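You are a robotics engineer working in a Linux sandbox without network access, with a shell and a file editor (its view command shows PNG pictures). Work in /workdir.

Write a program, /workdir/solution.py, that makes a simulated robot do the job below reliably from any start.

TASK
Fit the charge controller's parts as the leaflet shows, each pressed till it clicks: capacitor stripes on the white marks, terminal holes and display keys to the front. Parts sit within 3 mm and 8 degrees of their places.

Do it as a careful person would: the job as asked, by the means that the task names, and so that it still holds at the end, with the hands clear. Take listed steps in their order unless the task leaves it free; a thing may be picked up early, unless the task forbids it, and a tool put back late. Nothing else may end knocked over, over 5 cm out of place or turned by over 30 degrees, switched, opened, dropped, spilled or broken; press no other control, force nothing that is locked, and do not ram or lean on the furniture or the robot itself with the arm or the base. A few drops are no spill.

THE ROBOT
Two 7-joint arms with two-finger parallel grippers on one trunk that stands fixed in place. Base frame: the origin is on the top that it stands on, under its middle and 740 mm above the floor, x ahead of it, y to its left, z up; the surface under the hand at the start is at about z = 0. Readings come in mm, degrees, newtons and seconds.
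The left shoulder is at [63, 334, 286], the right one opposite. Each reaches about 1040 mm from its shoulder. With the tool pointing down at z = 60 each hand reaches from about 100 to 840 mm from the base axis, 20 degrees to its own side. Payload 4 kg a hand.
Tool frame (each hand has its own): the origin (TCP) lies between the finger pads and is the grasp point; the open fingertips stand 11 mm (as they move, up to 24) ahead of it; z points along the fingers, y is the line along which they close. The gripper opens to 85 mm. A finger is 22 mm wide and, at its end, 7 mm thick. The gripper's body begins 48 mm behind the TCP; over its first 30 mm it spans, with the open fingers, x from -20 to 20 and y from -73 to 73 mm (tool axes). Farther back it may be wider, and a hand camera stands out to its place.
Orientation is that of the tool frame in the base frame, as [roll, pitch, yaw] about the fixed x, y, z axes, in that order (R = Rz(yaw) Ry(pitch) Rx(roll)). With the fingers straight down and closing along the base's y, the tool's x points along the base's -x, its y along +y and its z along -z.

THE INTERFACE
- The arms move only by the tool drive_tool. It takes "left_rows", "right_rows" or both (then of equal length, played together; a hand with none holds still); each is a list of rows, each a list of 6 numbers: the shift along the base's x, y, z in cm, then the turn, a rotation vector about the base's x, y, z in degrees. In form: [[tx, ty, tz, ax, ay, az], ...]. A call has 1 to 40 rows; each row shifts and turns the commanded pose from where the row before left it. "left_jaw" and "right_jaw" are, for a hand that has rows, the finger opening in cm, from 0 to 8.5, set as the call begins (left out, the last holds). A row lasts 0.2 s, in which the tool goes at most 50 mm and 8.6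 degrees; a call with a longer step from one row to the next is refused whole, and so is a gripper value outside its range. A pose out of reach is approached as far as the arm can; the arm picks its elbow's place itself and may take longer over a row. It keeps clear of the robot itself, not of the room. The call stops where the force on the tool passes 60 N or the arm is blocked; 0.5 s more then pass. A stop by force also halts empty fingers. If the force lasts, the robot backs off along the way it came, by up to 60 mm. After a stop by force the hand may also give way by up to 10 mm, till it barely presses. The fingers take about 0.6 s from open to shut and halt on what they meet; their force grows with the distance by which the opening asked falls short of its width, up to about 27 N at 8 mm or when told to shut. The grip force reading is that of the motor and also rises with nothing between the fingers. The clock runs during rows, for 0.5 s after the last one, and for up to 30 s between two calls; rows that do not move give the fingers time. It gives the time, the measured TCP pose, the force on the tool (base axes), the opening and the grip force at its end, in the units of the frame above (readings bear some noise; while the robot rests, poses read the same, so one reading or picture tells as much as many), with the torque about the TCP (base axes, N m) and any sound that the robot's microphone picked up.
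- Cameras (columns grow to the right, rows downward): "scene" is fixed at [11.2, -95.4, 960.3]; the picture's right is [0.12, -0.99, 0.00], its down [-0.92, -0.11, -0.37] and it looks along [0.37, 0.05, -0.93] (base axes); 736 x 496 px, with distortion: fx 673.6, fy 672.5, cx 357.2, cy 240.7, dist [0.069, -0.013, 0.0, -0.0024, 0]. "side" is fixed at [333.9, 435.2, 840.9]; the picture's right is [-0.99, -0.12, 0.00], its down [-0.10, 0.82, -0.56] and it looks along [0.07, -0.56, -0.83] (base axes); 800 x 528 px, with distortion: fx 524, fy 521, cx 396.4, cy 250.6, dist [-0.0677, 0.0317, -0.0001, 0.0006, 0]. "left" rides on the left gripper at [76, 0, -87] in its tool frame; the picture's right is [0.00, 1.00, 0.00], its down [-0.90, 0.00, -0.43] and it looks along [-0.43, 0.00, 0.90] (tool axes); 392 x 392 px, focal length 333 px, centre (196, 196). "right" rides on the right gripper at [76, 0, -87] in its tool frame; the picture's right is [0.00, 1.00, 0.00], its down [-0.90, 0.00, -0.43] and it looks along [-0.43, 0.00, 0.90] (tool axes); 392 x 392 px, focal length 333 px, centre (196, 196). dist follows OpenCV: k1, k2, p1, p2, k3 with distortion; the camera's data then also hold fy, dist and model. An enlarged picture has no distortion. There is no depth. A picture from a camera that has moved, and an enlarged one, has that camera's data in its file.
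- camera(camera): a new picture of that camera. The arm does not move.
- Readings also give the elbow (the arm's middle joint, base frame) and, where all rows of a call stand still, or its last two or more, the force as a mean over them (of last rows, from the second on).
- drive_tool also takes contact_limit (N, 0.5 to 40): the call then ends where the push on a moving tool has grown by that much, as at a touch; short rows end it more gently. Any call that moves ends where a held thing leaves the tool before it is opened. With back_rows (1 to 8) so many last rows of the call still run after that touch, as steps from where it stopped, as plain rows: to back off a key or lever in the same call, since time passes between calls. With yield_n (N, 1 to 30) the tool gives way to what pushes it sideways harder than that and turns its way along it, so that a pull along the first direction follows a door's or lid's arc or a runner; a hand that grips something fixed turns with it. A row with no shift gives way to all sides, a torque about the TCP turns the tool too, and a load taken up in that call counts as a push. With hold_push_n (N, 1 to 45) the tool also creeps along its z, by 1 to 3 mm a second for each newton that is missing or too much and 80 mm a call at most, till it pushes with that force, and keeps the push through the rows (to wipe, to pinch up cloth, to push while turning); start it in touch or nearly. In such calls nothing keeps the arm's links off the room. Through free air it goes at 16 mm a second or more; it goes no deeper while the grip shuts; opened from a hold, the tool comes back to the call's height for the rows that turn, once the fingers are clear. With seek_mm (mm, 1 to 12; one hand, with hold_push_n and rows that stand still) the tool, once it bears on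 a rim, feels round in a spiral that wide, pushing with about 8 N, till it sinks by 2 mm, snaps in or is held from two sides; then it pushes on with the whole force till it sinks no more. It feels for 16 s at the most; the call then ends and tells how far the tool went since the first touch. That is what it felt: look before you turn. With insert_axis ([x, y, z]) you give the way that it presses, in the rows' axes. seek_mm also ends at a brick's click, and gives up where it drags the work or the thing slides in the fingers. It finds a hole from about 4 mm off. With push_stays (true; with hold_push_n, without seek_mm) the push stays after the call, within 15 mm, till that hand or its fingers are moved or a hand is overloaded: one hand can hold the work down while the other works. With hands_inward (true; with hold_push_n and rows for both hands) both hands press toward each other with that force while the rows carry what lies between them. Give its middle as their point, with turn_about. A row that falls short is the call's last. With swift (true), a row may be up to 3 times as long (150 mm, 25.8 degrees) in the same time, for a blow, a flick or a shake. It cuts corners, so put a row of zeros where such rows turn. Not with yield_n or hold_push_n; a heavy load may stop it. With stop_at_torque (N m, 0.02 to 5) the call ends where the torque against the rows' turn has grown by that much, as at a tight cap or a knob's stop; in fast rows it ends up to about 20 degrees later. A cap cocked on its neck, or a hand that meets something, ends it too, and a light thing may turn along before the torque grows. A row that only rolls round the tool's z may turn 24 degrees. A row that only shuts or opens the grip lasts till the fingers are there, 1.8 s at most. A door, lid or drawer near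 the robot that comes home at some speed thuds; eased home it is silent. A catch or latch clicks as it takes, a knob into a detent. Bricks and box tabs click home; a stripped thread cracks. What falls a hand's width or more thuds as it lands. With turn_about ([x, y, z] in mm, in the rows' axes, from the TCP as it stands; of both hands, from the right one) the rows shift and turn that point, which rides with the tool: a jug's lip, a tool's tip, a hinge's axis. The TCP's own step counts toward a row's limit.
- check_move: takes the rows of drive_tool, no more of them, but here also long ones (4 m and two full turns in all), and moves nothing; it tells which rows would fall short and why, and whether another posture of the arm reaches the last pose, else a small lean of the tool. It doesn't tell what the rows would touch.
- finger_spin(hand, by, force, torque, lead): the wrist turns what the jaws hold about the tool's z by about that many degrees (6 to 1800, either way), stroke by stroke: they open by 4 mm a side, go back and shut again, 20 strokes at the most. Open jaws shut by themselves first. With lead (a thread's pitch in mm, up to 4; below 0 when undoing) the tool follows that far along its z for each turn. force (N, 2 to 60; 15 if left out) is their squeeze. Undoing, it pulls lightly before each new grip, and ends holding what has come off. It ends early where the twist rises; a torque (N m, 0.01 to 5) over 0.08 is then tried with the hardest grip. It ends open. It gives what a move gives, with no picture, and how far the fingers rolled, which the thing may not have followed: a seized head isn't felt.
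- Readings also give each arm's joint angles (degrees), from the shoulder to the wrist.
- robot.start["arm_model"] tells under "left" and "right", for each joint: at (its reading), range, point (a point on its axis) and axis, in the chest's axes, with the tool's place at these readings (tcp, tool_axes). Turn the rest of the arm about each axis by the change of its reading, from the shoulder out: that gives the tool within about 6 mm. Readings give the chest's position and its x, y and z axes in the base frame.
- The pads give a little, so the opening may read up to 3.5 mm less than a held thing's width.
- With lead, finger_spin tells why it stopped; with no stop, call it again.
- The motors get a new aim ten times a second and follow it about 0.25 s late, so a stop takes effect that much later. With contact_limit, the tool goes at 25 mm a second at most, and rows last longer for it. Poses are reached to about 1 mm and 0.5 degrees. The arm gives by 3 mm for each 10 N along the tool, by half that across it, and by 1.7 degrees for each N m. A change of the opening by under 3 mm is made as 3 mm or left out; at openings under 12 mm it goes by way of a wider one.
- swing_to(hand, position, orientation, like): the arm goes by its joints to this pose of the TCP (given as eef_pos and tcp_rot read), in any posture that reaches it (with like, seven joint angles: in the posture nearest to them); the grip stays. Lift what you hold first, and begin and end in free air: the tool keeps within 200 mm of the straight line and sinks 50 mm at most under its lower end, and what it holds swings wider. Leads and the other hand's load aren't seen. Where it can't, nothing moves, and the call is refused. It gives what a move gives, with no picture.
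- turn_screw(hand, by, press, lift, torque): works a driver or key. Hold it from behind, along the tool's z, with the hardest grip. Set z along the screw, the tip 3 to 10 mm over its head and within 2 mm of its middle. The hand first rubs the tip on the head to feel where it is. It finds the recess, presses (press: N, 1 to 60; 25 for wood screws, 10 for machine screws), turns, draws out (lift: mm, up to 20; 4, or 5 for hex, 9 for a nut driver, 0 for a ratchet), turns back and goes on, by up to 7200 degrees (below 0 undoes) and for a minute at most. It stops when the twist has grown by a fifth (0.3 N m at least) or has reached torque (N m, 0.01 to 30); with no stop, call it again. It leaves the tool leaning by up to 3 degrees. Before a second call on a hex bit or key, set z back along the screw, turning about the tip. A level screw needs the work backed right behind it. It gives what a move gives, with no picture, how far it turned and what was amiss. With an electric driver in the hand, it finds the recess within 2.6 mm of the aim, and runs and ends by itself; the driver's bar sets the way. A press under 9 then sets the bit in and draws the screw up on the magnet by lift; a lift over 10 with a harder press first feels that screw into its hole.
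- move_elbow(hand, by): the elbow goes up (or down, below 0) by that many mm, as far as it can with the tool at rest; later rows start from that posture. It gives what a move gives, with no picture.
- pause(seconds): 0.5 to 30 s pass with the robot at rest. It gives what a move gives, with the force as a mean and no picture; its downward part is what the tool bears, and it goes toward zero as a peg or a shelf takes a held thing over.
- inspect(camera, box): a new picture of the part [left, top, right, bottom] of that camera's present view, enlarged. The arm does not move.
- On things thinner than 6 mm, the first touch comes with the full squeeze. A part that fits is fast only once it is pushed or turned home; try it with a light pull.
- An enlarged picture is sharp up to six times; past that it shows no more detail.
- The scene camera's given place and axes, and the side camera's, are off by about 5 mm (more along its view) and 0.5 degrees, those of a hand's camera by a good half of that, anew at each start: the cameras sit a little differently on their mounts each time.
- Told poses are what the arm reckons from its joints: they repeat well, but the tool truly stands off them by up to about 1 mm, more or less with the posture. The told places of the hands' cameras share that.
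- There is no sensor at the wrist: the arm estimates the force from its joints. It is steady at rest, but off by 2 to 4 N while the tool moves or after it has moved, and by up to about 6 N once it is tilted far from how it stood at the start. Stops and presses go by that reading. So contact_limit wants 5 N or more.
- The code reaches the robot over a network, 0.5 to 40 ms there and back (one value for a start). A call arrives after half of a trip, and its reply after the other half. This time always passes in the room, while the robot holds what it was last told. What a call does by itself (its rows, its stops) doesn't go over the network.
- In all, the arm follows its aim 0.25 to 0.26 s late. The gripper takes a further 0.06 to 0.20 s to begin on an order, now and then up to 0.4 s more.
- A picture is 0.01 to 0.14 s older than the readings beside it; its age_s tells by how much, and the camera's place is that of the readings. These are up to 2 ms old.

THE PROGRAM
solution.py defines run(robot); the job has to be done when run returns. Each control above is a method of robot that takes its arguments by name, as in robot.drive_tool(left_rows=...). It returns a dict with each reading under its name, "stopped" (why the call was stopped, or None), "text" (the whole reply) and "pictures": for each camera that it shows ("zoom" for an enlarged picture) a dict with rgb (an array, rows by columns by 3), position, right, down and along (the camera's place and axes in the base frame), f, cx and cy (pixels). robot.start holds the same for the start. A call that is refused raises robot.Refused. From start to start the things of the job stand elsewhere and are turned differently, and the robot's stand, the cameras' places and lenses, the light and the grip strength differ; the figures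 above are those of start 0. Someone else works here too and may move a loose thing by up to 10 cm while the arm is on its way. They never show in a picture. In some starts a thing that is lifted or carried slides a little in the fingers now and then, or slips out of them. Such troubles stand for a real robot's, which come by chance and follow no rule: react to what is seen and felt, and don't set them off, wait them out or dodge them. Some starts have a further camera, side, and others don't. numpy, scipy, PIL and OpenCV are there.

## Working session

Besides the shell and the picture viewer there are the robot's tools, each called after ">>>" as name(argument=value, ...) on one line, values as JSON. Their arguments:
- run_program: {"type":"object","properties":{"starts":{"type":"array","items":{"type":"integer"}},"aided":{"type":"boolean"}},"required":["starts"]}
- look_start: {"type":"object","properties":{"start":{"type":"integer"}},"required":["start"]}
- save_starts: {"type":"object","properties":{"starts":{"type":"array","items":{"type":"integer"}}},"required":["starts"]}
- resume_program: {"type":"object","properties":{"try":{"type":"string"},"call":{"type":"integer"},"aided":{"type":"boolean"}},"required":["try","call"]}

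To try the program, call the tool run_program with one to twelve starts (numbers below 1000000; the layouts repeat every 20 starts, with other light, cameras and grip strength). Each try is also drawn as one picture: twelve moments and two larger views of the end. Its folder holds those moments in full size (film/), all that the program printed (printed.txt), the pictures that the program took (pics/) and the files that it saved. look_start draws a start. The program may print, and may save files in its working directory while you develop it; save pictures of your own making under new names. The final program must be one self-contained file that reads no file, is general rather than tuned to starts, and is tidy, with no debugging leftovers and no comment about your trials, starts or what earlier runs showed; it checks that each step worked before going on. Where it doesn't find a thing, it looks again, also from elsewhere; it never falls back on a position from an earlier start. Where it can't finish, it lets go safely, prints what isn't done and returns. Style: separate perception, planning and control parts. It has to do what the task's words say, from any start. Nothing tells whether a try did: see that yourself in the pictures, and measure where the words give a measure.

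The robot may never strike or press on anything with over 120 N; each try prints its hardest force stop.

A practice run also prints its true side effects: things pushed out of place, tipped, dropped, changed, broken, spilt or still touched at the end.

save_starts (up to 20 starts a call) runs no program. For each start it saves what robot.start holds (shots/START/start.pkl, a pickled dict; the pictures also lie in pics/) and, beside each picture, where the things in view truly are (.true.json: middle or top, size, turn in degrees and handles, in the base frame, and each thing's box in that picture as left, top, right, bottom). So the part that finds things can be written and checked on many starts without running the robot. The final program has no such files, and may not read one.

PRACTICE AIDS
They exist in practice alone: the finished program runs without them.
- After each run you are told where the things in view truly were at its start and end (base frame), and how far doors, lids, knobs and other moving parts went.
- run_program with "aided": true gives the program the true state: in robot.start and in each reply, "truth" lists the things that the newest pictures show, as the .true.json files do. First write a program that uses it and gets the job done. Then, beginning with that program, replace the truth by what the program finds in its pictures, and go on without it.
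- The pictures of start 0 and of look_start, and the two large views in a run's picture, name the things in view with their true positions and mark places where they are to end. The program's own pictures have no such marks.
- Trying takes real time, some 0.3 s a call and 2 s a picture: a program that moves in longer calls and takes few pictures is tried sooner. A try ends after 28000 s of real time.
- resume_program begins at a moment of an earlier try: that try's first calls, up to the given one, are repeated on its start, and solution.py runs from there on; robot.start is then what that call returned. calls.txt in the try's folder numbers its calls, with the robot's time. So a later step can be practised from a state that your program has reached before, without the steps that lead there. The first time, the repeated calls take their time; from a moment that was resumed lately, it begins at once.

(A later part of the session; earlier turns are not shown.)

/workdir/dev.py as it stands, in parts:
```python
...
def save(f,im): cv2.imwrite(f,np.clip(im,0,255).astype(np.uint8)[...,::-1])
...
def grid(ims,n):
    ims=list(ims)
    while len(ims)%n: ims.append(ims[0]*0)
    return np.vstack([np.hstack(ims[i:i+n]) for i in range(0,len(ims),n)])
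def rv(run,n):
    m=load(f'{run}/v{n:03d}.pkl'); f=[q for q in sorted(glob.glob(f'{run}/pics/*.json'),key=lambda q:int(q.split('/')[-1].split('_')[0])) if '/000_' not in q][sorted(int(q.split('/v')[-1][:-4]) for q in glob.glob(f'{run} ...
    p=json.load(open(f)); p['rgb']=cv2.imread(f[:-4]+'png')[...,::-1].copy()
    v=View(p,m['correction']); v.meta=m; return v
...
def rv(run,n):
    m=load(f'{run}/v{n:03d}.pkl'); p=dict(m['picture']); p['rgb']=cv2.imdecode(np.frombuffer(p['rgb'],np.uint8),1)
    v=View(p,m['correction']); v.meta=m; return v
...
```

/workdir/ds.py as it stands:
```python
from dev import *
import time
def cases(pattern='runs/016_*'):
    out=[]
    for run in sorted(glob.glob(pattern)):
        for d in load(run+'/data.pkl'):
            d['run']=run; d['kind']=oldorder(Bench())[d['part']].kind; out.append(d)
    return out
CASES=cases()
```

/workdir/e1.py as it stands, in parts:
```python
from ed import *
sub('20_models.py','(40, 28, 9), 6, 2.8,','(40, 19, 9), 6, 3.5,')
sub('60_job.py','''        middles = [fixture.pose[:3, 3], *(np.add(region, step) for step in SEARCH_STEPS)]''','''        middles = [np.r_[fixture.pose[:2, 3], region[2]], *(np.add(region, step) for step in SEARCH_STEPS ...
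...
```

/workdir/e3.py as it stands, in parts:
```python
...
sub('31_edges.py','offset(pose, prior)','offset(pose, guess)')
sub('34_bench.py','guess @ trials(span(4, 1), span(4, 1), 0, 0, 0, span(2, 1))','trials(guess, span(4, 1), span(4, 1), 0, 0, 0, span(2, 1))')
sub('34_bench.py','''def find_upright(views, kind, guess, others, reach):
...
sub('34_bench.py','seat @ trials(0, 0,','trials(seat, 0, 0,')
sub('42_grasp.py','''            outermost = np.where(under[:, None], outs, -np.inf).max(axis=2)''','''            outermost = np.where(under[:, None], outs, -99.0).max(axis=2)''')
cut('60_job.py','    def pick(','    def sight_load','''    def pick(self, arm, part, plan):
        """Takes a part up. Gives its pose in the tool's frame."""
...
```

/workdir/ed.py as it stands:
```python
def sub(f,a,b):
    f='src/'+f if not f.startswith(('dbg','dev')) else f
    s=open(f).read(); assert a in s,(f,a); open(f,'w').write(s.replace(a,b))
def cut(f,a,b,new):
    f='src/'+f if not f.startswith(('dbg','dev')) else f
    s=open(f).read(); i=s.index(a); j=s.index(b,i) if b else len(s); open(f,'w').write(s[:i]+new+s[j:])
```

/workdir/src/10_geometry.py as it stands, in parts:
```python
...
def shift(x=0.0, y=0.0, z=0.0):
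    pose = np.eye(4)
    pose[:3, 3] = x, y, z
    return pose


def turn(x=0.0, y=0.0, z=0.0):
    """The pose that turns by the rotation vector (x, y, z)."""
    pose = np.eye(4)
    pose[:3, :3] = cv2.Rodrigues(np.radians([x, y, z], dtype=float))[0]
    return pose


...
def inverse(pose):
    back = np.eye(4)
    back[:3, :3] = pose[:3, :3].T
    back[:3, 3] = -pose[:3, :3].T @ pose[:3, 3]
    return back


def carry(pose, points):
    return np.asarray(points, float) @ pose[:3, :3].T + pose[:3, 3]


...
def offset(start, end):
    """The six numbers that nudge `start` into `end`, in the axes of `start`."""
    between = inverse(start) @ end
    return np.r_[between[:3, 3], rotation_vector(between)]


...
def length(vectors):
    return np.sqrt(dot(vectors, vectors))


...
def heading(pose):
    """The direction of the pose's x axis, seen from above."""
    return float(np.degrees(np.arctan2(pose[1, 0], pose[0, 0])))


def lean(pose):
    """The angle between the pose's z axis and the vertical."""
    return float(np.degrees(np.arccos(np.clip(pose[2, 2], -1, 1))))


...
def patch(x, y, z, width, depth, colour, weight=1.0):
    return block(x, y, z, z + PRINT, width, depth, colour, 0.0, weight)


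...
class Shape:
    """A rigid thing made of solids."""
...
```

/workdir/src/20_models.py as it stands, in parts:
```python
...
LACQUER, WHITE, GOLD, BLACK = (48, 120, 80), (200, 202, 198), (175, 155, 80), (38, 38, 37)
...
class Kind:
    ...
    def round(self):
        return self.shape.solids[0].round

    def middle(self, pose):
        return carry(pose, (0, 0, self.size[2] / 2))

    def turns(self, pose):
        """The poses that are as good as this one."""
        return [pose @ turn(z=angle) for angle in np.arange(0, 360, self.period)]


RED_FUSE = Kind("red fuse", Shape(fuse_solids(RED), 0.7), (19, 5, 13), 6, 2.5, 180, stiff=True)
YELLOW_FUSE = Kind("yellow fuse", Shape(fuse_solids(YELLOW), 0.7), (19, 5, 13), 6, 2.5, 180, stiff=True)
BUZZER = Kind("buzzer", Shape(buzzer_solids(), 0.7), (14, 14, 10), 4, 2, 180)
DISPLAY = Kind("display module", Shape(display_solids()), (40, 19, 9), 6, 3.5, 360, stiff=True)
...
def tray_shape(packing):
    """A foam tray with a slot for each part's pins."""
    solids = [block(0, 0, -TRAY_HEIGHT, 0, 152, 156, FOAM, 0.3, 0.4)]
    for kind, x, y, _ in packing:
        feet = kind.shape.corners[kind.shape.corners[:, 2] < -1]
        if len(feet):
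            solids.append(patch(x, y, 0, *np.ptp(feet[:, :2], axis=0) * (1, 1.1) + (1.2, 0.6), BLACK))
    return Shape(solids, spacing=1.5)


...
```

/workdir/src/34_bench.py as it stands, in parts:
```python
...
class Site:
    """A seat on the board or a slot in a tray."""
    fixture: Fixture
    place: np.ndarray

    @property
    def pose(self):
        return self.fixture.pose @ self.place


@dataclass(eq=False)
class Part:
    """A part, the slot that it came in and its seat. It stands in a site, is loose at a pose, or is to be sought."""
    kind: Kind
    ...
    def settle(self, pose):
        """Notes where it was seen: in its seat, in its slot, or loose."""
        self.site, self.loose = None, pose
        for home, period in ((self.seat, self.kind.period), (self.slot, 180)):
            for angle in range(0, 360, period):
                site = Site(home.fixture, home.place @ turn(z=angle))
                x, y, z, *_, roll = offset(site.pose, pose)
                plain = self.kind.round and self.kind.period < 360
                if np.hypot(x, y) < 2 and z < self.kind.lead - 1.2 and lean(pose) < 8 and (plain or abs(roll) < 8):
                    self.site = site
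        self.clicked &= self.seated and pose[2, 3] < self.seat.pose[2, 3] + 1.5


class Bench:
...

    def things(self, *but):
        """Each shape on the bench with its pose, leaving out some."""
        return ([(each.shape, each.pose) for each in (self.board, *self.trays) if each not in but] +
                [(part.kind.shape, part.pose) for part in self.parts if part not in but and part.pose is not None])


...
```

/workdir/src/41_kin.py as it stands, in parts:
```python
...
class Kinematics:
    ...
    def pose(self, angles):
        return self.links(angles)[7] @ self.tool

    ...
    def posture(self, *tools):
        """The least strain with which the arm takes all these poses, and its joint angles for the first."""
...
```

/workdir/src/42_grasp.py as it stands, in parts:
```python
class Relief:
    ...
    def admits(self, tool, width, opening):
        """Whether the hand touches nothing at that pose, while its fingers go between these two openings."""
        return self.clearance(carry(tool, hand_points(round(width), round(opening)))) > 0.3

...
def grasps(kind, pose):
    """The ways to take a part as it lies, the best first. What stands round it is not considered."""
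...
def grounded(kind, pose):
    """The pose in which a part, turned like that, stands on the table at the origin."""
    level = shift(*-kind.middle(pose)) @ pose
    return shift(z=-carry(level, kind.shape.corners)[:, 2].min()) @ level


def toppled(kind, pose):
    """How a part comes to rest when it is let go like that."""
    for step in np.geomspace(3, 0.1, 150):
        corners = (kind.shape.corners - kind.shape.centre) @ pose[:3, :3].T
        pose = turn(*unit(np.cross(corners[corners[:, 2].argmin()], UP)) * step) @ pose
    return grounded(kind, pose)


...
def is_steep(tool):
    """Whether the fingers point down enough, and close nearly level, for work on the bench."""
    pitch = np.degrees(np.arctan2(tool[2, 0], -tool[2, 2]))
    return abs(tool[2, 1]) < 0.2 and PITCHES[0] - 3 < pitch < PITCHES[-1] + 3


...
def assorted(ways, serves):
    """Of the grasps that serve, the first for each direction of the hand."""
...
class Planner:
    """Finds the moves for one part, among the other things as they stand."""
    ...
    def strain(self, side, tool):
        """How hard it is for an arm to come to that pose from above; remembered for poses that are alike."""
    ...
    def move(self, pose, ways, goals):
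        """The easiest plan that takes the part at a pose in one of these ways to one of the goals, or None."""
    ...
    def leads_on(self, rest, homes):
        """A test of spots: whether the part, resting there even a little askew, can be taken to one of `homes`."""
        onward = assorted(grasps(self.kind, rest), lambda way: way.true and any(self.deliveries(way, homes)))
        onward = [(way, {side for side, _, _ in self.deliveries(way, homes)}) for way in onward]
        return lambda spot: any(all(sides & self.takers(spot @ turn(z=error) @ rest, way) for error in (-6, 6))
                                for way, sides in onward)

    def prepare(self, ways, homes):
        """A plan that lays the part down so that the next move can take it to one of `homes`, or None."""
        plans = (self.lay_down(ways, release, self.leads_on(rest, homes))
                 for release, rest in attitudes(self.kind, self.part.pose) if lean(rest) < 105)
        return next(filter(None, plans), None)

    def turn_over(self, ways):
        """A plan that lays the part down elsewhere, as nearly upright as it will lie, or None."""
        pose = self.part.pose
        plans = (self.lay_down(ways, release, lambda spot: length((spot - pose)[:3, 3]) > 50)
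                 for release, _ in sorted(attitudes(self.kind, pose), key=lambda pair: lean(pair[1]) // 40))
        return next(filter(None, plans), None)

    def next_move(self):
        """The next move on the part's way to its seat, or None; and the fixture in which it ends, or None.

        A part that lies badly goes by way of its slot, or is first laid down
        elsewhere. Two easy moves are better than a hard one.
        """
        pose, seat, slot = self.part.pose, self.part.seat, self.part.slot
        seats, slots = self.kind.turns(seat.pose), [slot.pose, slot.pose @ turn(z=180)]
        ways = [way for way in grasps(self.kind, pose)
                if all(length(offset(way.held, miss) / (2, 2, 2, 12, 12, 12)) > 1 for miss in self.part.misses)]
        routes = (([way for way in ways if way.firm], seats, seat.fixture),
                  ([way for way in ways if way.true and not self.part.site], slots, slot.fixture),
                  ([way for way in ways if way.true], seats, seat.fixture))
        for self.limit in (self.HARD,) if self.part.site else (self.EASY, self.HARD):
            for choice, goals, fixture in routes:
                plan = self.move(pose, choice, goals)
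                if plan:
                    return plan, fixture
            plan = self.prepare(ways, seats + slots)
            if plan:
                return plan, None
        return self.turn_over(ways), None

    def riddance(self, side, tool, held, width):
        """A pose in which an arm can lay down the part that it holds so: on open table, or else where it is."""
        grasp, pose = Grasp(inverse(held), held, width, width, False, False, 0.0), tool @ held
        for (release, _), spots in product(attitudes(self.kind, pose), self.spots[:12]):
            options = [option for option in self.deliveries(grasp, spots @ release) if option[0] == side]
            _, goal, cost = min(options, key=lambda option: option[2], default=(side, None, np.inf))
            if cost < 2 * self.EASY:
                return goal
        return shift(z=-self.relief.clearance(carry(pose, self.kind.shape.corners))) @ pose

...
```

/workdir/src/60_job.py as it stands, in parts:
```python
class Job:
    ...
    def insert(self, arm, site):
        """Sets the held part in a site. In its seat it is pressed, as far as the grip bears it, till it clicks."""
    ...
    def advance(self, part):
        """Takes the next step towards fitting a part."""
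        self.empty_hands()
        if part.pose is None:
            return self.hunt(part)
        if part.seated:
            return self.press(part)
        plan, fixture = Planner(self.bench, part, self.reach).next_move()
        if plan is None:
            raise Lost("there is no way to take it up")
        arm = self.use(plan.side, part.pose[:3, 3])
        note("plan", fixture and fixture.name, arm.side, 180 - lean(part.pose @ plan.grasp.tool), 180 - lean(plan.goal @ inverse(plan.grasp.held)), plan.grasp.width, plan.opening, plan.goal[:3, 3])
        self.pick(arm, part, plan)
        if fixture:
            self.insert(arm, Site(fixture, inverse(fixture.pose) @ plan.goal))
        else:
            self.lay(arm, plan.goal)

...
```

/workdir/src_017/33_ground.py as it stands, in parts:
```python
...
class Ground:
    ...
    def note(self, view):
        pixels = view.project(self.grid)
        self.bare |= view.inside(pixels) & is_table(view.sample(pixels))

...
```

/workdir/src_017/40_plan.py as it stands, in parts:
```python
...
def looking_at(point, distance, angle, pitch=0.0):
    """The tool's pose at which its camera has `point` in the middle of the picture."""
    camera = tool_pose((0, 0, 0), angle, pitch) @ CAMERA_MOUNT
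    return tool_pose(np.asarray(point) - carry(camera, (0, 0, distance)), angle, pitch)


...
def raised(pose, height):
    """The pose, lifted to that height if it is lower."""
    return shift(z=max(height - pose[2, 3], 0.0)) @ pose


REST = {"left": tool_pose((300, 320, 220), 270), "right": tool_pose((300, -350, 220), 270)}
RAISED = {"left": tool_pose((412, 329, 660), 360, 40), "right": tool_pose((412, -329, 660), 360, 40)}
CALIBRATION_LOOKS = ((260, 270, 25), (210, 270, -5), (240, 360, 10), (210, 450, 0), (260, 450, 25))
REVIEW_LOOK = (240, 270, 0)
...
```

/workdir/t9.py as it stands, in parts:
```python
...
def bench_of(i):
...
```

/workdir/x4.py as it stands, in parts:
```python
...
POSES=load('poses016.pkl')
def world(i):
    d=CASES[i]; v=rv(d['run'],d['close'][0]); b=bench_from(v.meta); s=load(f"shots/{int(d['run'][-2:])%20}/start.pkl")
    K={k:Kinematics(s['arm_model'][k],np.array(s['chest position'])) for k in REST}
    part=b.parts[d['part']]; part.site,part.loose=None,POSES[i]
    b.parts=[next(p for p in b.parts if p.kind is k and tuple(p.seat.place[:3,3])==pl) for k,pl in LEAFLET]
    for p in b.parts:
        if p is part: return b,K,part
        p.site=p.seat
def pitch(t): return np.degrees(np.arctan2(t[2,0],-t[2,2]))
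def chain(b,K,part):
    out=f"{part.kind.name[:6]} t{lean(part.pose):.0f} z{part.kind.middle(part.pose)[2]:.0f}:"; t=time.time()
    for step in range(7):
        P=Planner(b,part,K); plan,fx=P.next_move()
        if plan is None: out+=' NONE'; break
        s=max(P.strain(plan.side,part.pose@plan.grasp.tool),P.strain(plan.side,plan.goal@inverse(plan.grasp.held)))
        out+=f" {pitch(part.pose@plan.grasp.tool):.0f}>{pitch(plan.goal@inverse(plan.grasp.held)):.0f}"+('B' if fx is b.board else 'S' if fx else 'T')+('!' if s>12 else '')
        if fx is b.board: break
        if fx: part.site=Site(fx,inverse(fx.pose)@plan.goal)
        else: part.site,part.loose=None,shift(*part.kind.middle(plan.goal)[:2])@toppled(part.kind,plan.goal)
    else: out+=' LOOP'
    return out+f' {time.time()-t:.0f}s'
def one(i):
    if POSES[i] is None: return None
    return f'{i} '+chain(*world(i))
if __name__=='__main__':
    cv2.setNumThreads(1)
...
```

```bash
cd /workdir && cat > x6.py <<'E'
from x4 import *
from collections import Counter
for i in (39,94):
    b,K,part=world(i); P=Planner(b,part,K); k=part.kind
    rest=toppled(k,part.pose); slot=part.slot.pose; print(rest[2,:3],slot[:3,3],heading(slot),part.seat.pose[:3,3])
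    W=assorted(grasps(k,rest),lambda w:is_steep(slot@inverse(w.held)))
    for w in W:
        print(round(pitch(rest@w.tool)),end=': ')
        for g in (part.seat.pose,slot,slot@turn(z=180)):
            t=g@inverse(w.held); print('%3.0f'%heading(t),'+' if P.relief.admits(t,w.width,w.width+5) else '-','%3.0f/%3.0f'%(P.strain('left',t),P.strain('right',t)),end=' | ')
        print()
ims=[]
for i in (53,87,92,80):
    d=CASES[i]; ims+=[cv2.resize(np.clip(rv(d['run'],n).rgb*1.2,0,255),(390,390)) for n in d['close'][:2]]
save('pics/a.png',grid(ims,4))
E
OMP_NUM_THREADS=1 python3 x6.py
```

```text
[ 0.2  -0.98 -0.  ] [443.8  224.54  11.99] 104.67904766963215 [377.44 -13.26  28.99]
-20:  11 - inf/inf | -154 - inf/inf |  26 + inf/inf | 
-25:  11 - inf/inf | -154 - inf/inf |  26 + inf/inf | 
-30:  11 - inf/inf | -154 - inf/inf |  26 + inf/inf | 
60: -169 -   1/  2 |  26 -   0/inf | -154 + inf/ 27 | 
65: -169 -   1/  1 |  26 -   0/inf | -154 -   3/ 27 | 
70: -169 -   1/  1 |  26 -   0/inf | -154 -   1/ 27 | 
[-0.72  0.7  -0.  ] [384.19 164.35  12.01] 74.51415063284695 [375.8  -12.31  28.72]
-20: -134 -   2/inf |  30 + inf/inf | -150 - inf/inf | 
-25: -134 -   2/inf |  30 + inf/inf | -150 -   3/inf | 
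-30: -134 -   2/inf |  30 - inf/inf | -150 -   2/inf | 
60:  46 -   0/  0 | -150 +   1/ 26 |  30 +   0/inf | 
65:  46 -   0/  0 | -150 -   1/ 26 |  30 -   0/inf | 
70:  46 -   0/  0 | -150 -   1/ 26 |  30 -   0/inf | 
```

View /workdir/pics/a.png

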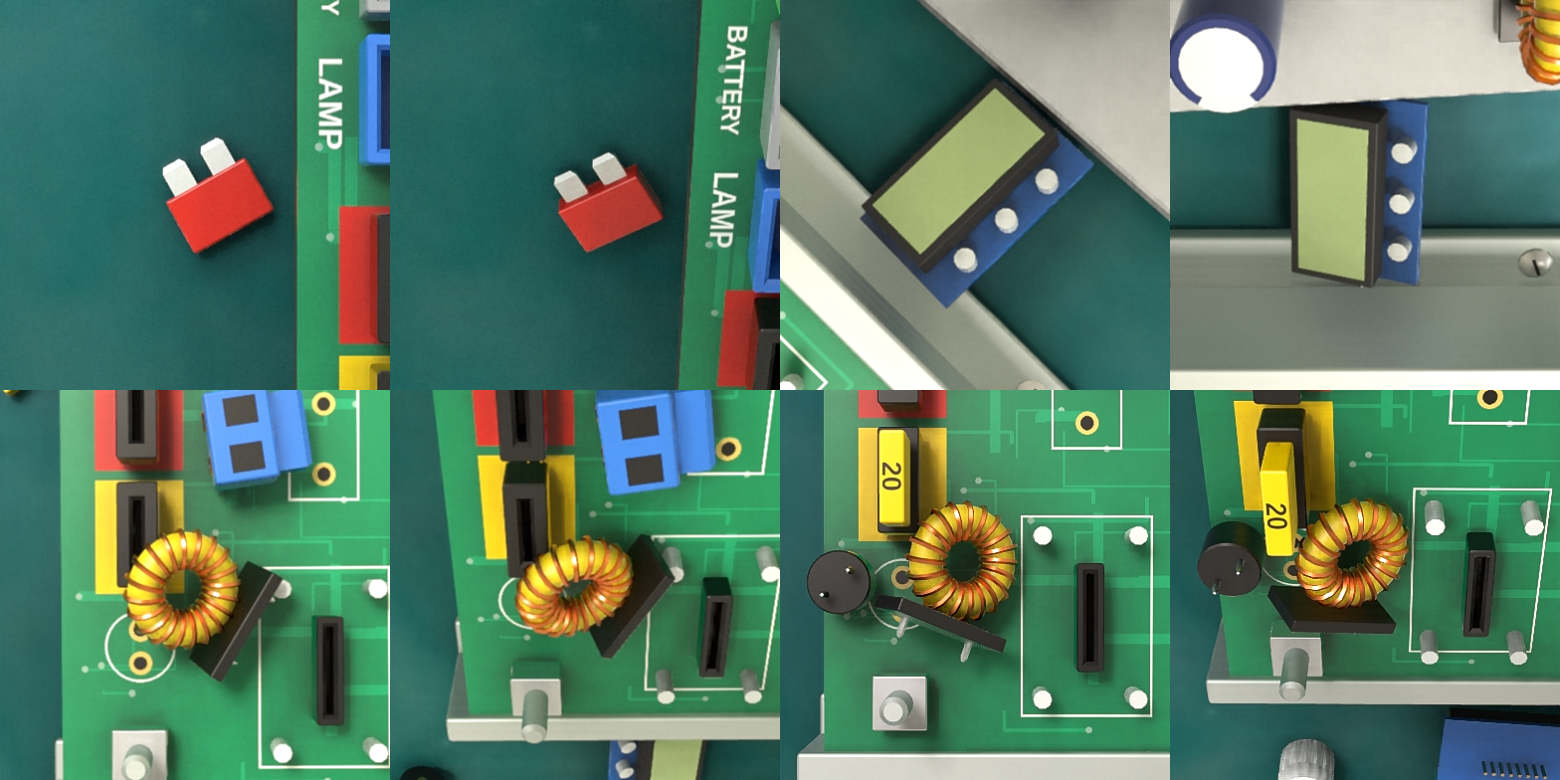

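```bash
cd /workdir && python3 - <<'E'
from ed import *
sub('20_models.py','''    def middle(self, pose):''','''    @property
    def feet(self):
        """The length and the width of what stands out under its body."""
        corners = self.shape.corners[self.shape.corners[:, 2] < -1]
        return np.ptp(corners[:, :2], axis=0) if len(corners) else np.zeros(2)

    def middle(self, pose):''')
cut('20_models.py','''    for kind, x, y, _ in packing:
        feet''','''    return Shape(solids, spacing=1.5)''','''    solids += [patch(x, y, 0, *kind.feet * (1, 1.1) + (1.2, 0.6), BLACK) for kind, x, y, _ in packing if kind.feet.any()]
''')
sub('34_bench.py','''        return self.fixture.pose @ self.place

''','''        return self.fixture.pose @ self.place

    def turns(self, period):
        return [Site(self.fixture, self.place @ turn(z=angle)) for angle in range(0, 360, period)]

''')
cut('34_bench.py','''        for home, period in ((self.seat''','''        self.clicked &=''','''        plain = self.kind.round and self.kind.period < 360
        for site in self.seat.turns(self.kind.period) + self.slot.turns(180):
            x, y, z, *_, roll = offset(site.pose, pose)
            if np.hypot(x, y) < 2 and z < self.kind.lead - 1.2 and lean(pose) < 8 and (plain or abs(roll) < 8):
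                self.site = site
''')
sub('34_bench.py','''    def things(self, *but):''','''    def vacancies(self, kind):
        """The empty slots that suit a kind's pins, each both ways round."""
        taken = [part.site.pose[:3, 3] for part in self.parts if part.site]
        slots = [part.slot for part in self.parts
                 if part.kind.feet[0] > kind.feet[0] - 0.1 and abs(part.kind.feet[1] - kind.feet[1]) < 0.1]
        return [site for slot in slots for site in slot.turns(180)
                if all(length(slot.pose[:3, 3] - place) > 5 for place in taken)]

    def things(self, *but):''')
cut('20_models.py','''
    def turns(self, pose):''','''

RED_FUSE''','')
cut('42_grasp.py','    def next_move(','    def riddance','''    def next_move(self):
        """The next move on the part's way to its seat, or None; and the site in which it ends, or None.

        A part that lies badly goes by way of a slot, or is first laid down
        elsewhere. Two easy moves are better than a hard one.
        """
        part = self.part
        seats, slots = part.seat.turns(self.kind.period), self.bench.vacancies(self.kind)
        ways = [way for way in grasps(self.kind, part.pose)
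                if all(length(offset(way.held, miss) / (2, 2, 2, 12, 12, 12)) > 1 for miss in part.misses)]
        routes = (([way for way in ways if way.firm], seats),
                  ([way for way in ways if way.true and not part.site], slots),
                  ([way for way in ways if way.true], seats))
        for self.limit in (self.HARD,) if part.site else (self.EASY, self.HARD):
            for choice, sites in routes:
                plan = self.move(part.pose, choice, [site.pose for site in sites])
                if plan:
                    return plan, min(sites, key=lambda site: length(offset(site.pose, plan.goal)))
            plan = self.prepare(ways, [site.pose for site in seats + slots])
            if plan:
                return plan, None
        return self.turn_over(ways), None

''')
sub('60_job.py','plan, fixture = Planner','plan, site = Planner')
sub('60_job.py','note("plan", fixture and fixture.name,','note("plan", site and site.fixture.name,')
sub('60_job.py','''        if fixture:
            self.insert(arm, Site(fixture, inverse(fixture.pose) @ plan.goal))''','''        if site:
            self.insert(arm, site)''')
s=open('x4.py').read()
s=s.replace("plan,fx=P.next_move()","plan,st=P.next_move(); fx=st and st.fixture").replace("part.site=Site(fx,inverse(fx.pose)@plan.goal)","part.site=st")
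open('x4.py','w').write(s)
E
grep -n "turns(" src/*.py mock.py | cut -c1-140; sed -n 1,25p t9.py
cat > x7.py <<'E'
from x4 import *
def roll_map(i):
    out=[]
    for which in (2,13,15):
        b,K,part=world(i)
        for p in b.parts: p.site=p.seat if b.parts.index(p)<which else p.slot
        part=b.parts[which]; k=part.kind; part.site=None; part.loose=shift(200,0,9)@turn(x=90)
        P=Planner(b,part,K); homes=[s.pose for s in part.seat.turns(k.period)+b.vacancies(k)]; row=''
        for r in np.arange(0,180,22.5):
            rest=grounded(k,turn(x=90)@turn(z=r)); c='.'
            for P.limit,ch in ((12,'E'),(60,'h')):
                t=P.leads_on(rest,homes)
                if any(t(s) for sp in P.spots for s in sp): c=ch; break
            row+=c
        out.append(row)
    return CASES[i]['run'][-2:]+' '+' '.join(out)
if __name__=='__main__':
    cv2.setNumThreads(1)
    ids=[next(i for i,d in enumerate(CASES) if d['run']==r and POSES[i] is not None) for r in sorted({d['run'] for d in CASES})]
    with Pool(2) as P:
        for r in P.imap(roll_map,ids,1): print(r,flush=True)
E
export OMP_NUM_THREADS=1 OPENBLAS_NUM_THREADS=1; time timeout 570 python3 x7.py
```

```text
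src/34_bench.py:21:    def turns(self, period):
src/34_bench.py:56:        for site in self.seat.turns(self.kind.period) + self.slot.turns(180):
src/34_bench.py:88:        return [site for slot in slots for site in slot.turns(180)
src/42_grasp.py:303:        seats, slots = part.seat.turns(self.kind.period), self.bench.vacancies(self.kind)
mock.py:32:            o=min((offset(t,P) for t in replace(p.kind,period=180).turns(st.pose)),key=lambda o:length(o[3:])); t=P@inverse(nudge
exec(open('dev.py').read())
import time
def bench_of(i):
    t=json.load(open(f'shots/{i}/pics/000_scene.true.json'))['things']
    for c in('side','left','right'):
        try: t+= json.load(open(f'shots/{i}/pics/000_{c}.true.json'))['things']
        except Exception: pass
    b=Bench(); b.board.pose=shift(336.5,-58,30)@turn(z=-90); d={x['name']:x for x in t}
    g=d['grey terminal block']; b.trays[0].pose=shift(*g['centre'][:2],12)@turn(z=g['yaw'])
    g=d['red fuse']; b.trays[1].pose=shift(*g['centre'][:2],12)@turn(z=g['yaw'])@shift(y=55)
    s=load(f'shots/{i}/start.pkl')
    return b,{side:Kinematics(s['arm_model'][side],np.array(s['chest position'])) for side in REST}
40 .EEEEEE. EEEEEEEE EEEEEEEE
41 EEEEEE.. EEEEEEEE EEEEEEEE
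42 EEEEEEEE EEEEEEEE EEEEEEEE
43 .hhhEhh. EEEEEEEE EEEEEEEE
44 hEEEEE.. EEEEEEEE EEEEEEEE
46 EEEEEEEE EEEEEEEE EEEEEEEE
47 EEEEEEEE EEEEEEEE EEEEEEEE
48 EEEEEEEE EEEEEEEE EEEEEEEE
49 EEEEEEEE EEEEEEEE EEEEEEEE
51 EEEhEEEE EEEEEEEE EEEEEEEE
real	2m7.397s
user	4m4.088s
sys	0m0.327s
```

```bash
cd /workdir && cat > x8.py <<'E'
from x4 import *
def go(a):
    run,r=a
    if run is None: return one(r)
    i=next(i for i,d in enumerate(CASES) if d['run'][-2:]==run and POSES[i] is not None)
    b,K,part=world(i)
    for p in b.parts: p.site=p.seat if b.parts.index(p)<2 else p.slot
    part=b.parts[2]; part.site=None; part.loose=shift(210,-120)@grounded(BUZZER,turn(x=90)@turn(z=r))
    return f'{run} {r} '+chain(b,K,part)
if __name__=='__main__':
    cv2.setNumThreads(1)
    with Pool(2) as P:
        for r in P.imap(go,[('40',0),('40',157),('41',135),('41',157),('43',0),('44',135),(None,39),(None,94)],1): print(r,flush=True)
E
export OMP_NUM_THREADS=1 OPENBLAS_NUM_THREADS=1; time timeout 570 python3 x8.py
```

```text
40 0 buzzer t90 z7: -10>50T 20>-13S 0>-0B 31s
40 157 buzzer t90 z7: -10>65T 20>-13S 0>-0B 30s
41 135 buzzer t90 z7: -10>50T -15>18S -5>-5B 42s
41 157 buzzer t90 z7: -10>50T -15>18S -5>-5B 41s
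43 0 buzzer t90 z7: -10>50T -20>13S 0>-0B 17s
44 135 buzzer t90 z7: -10>50T -15>18S 0>0B 38s
39 capaci t90 z21: -0>-0T 60>-30B 6s
94 capaci t91 z9: -0>1T 65>-25S -0>-0B 10s
real	1m51.395s
user	3m29.891s
sys	0m0.381s
```

```bash
cd /workdir && cat src/*.py dbg.py > solution.py && python3 -m pyflakes solution.py 2>/dev/null | head; python3 -c "
import ast;ast.parse(open('solution.py').read())"; sed -i 's/replace(p.kind,period=180).turns(st.pose)/[x.pose for x in st.turns(180)]/' mock.py; export OMP_NUM_THREADS=1; time timeout 560 python3 mock.py 5; grep -c SWING runs/mock/log.txt; grep TROUBLE runs/mock/log.txt
```

```text
Stopped: out of reach.
Not fitted: red fuse, yellow fuse, buzzer, display module, green terminal block, grey terminal block, blue terminal block, menu knob, relay, relay, ring choke, heat sink, heat sink, capacitor, capacitor, capacitor.
clicked 0 rim 0 calls 14
['red fuse', 'yellow fuse', 'buzzer', 'display module', 'green terminal block', 'grey terminal block', 'blue terminal block', 'menu knob', 'relay', 'relay', 'ring choke', 'heat sink', 'heat sink', 'capacitor', 'capacitor', 'capacitor']
9
real	0m4.610s
user	0m3.879s
sys	0m0.659s
```

```bash
cd /workdir && cat > x9.py <<'E'
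exec(open('t9.py').read())
def wr(K,t): return carry(t,(0,0,-K.hand)).round()
for i in (5,0,11):
    b,K=bench_of(i)
    for s in K:
        print(i,s,'rest',K[s].posture(REST[s])[0],K[s].posture(RAISED[s])[0],'cal',[(round(K[s].posture(raised(looking_at(b.board.pose[:3,3],*l),125))[0],1),wr(K[s],looking_at(b.board.pose[:3,3],*l))[:2].tolist()) for l in (*CALIBRATION_LOOKS,REVIEW_LOOK)])
E
python3 x9.py | sed 's/np.float64//g; s/\.0\b//g'
```

```text
5 left rest 0.5173118979553913 0.0005431953635644776 cal [((0.6), [337, 103]), ((0.1), [337, -108]), ((0.3), [287, -58]), ((1.4), [336, -44]), (inf, [336, -219]), ((0.1), [337, -85])]
5 right rest 0.5194322982736506 0.0005064460809293052 cal [((1.6), [337, 103]), ((1.1), [337, -108]), ((0.3), [287, -58]), ((0.1), [336, -44]), ((0.9), [336, -219]), ((1.2), [337, -85])]
0 left rest 0.5179282232601741 0.0005065710093474841 cal [((0.6), [337, 103]), ((0.1), [337, -108]), ((0.3), [287, -58]), ((1.4), [336, -44]), (inf, [336, -219]), ((0.1), [337, -85])]
0 right rest 0.5198842251958103 0.0005337018949082215 cal [((1.6), [337, 103]), ((1.1), [337, -108]), ((0.3), [287, -58]), ((0.1), [336, -44]), ((0.9), [336, -219]), ((1.2), [337, -85])]
11 left rest 0.5175697571031025 0.0005267801418035853 cal [((0.6), [337, 103]), ((0.1), [337, -108]), ((0.3), [287, -58]), ((1.4), [336, -44]), (inf, [336, -219]), ((0.1), [337, -85])]
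11 right rest 0.5197022381822165 0.000522728995377684 cal [((1.6), [337, 103]), ((1.1), [337, -108]), ((0.3), [287, -58]), ((0.1), [336, -44]), ((0.9), [336, -219]), ((1.2), [337, -85])]
```

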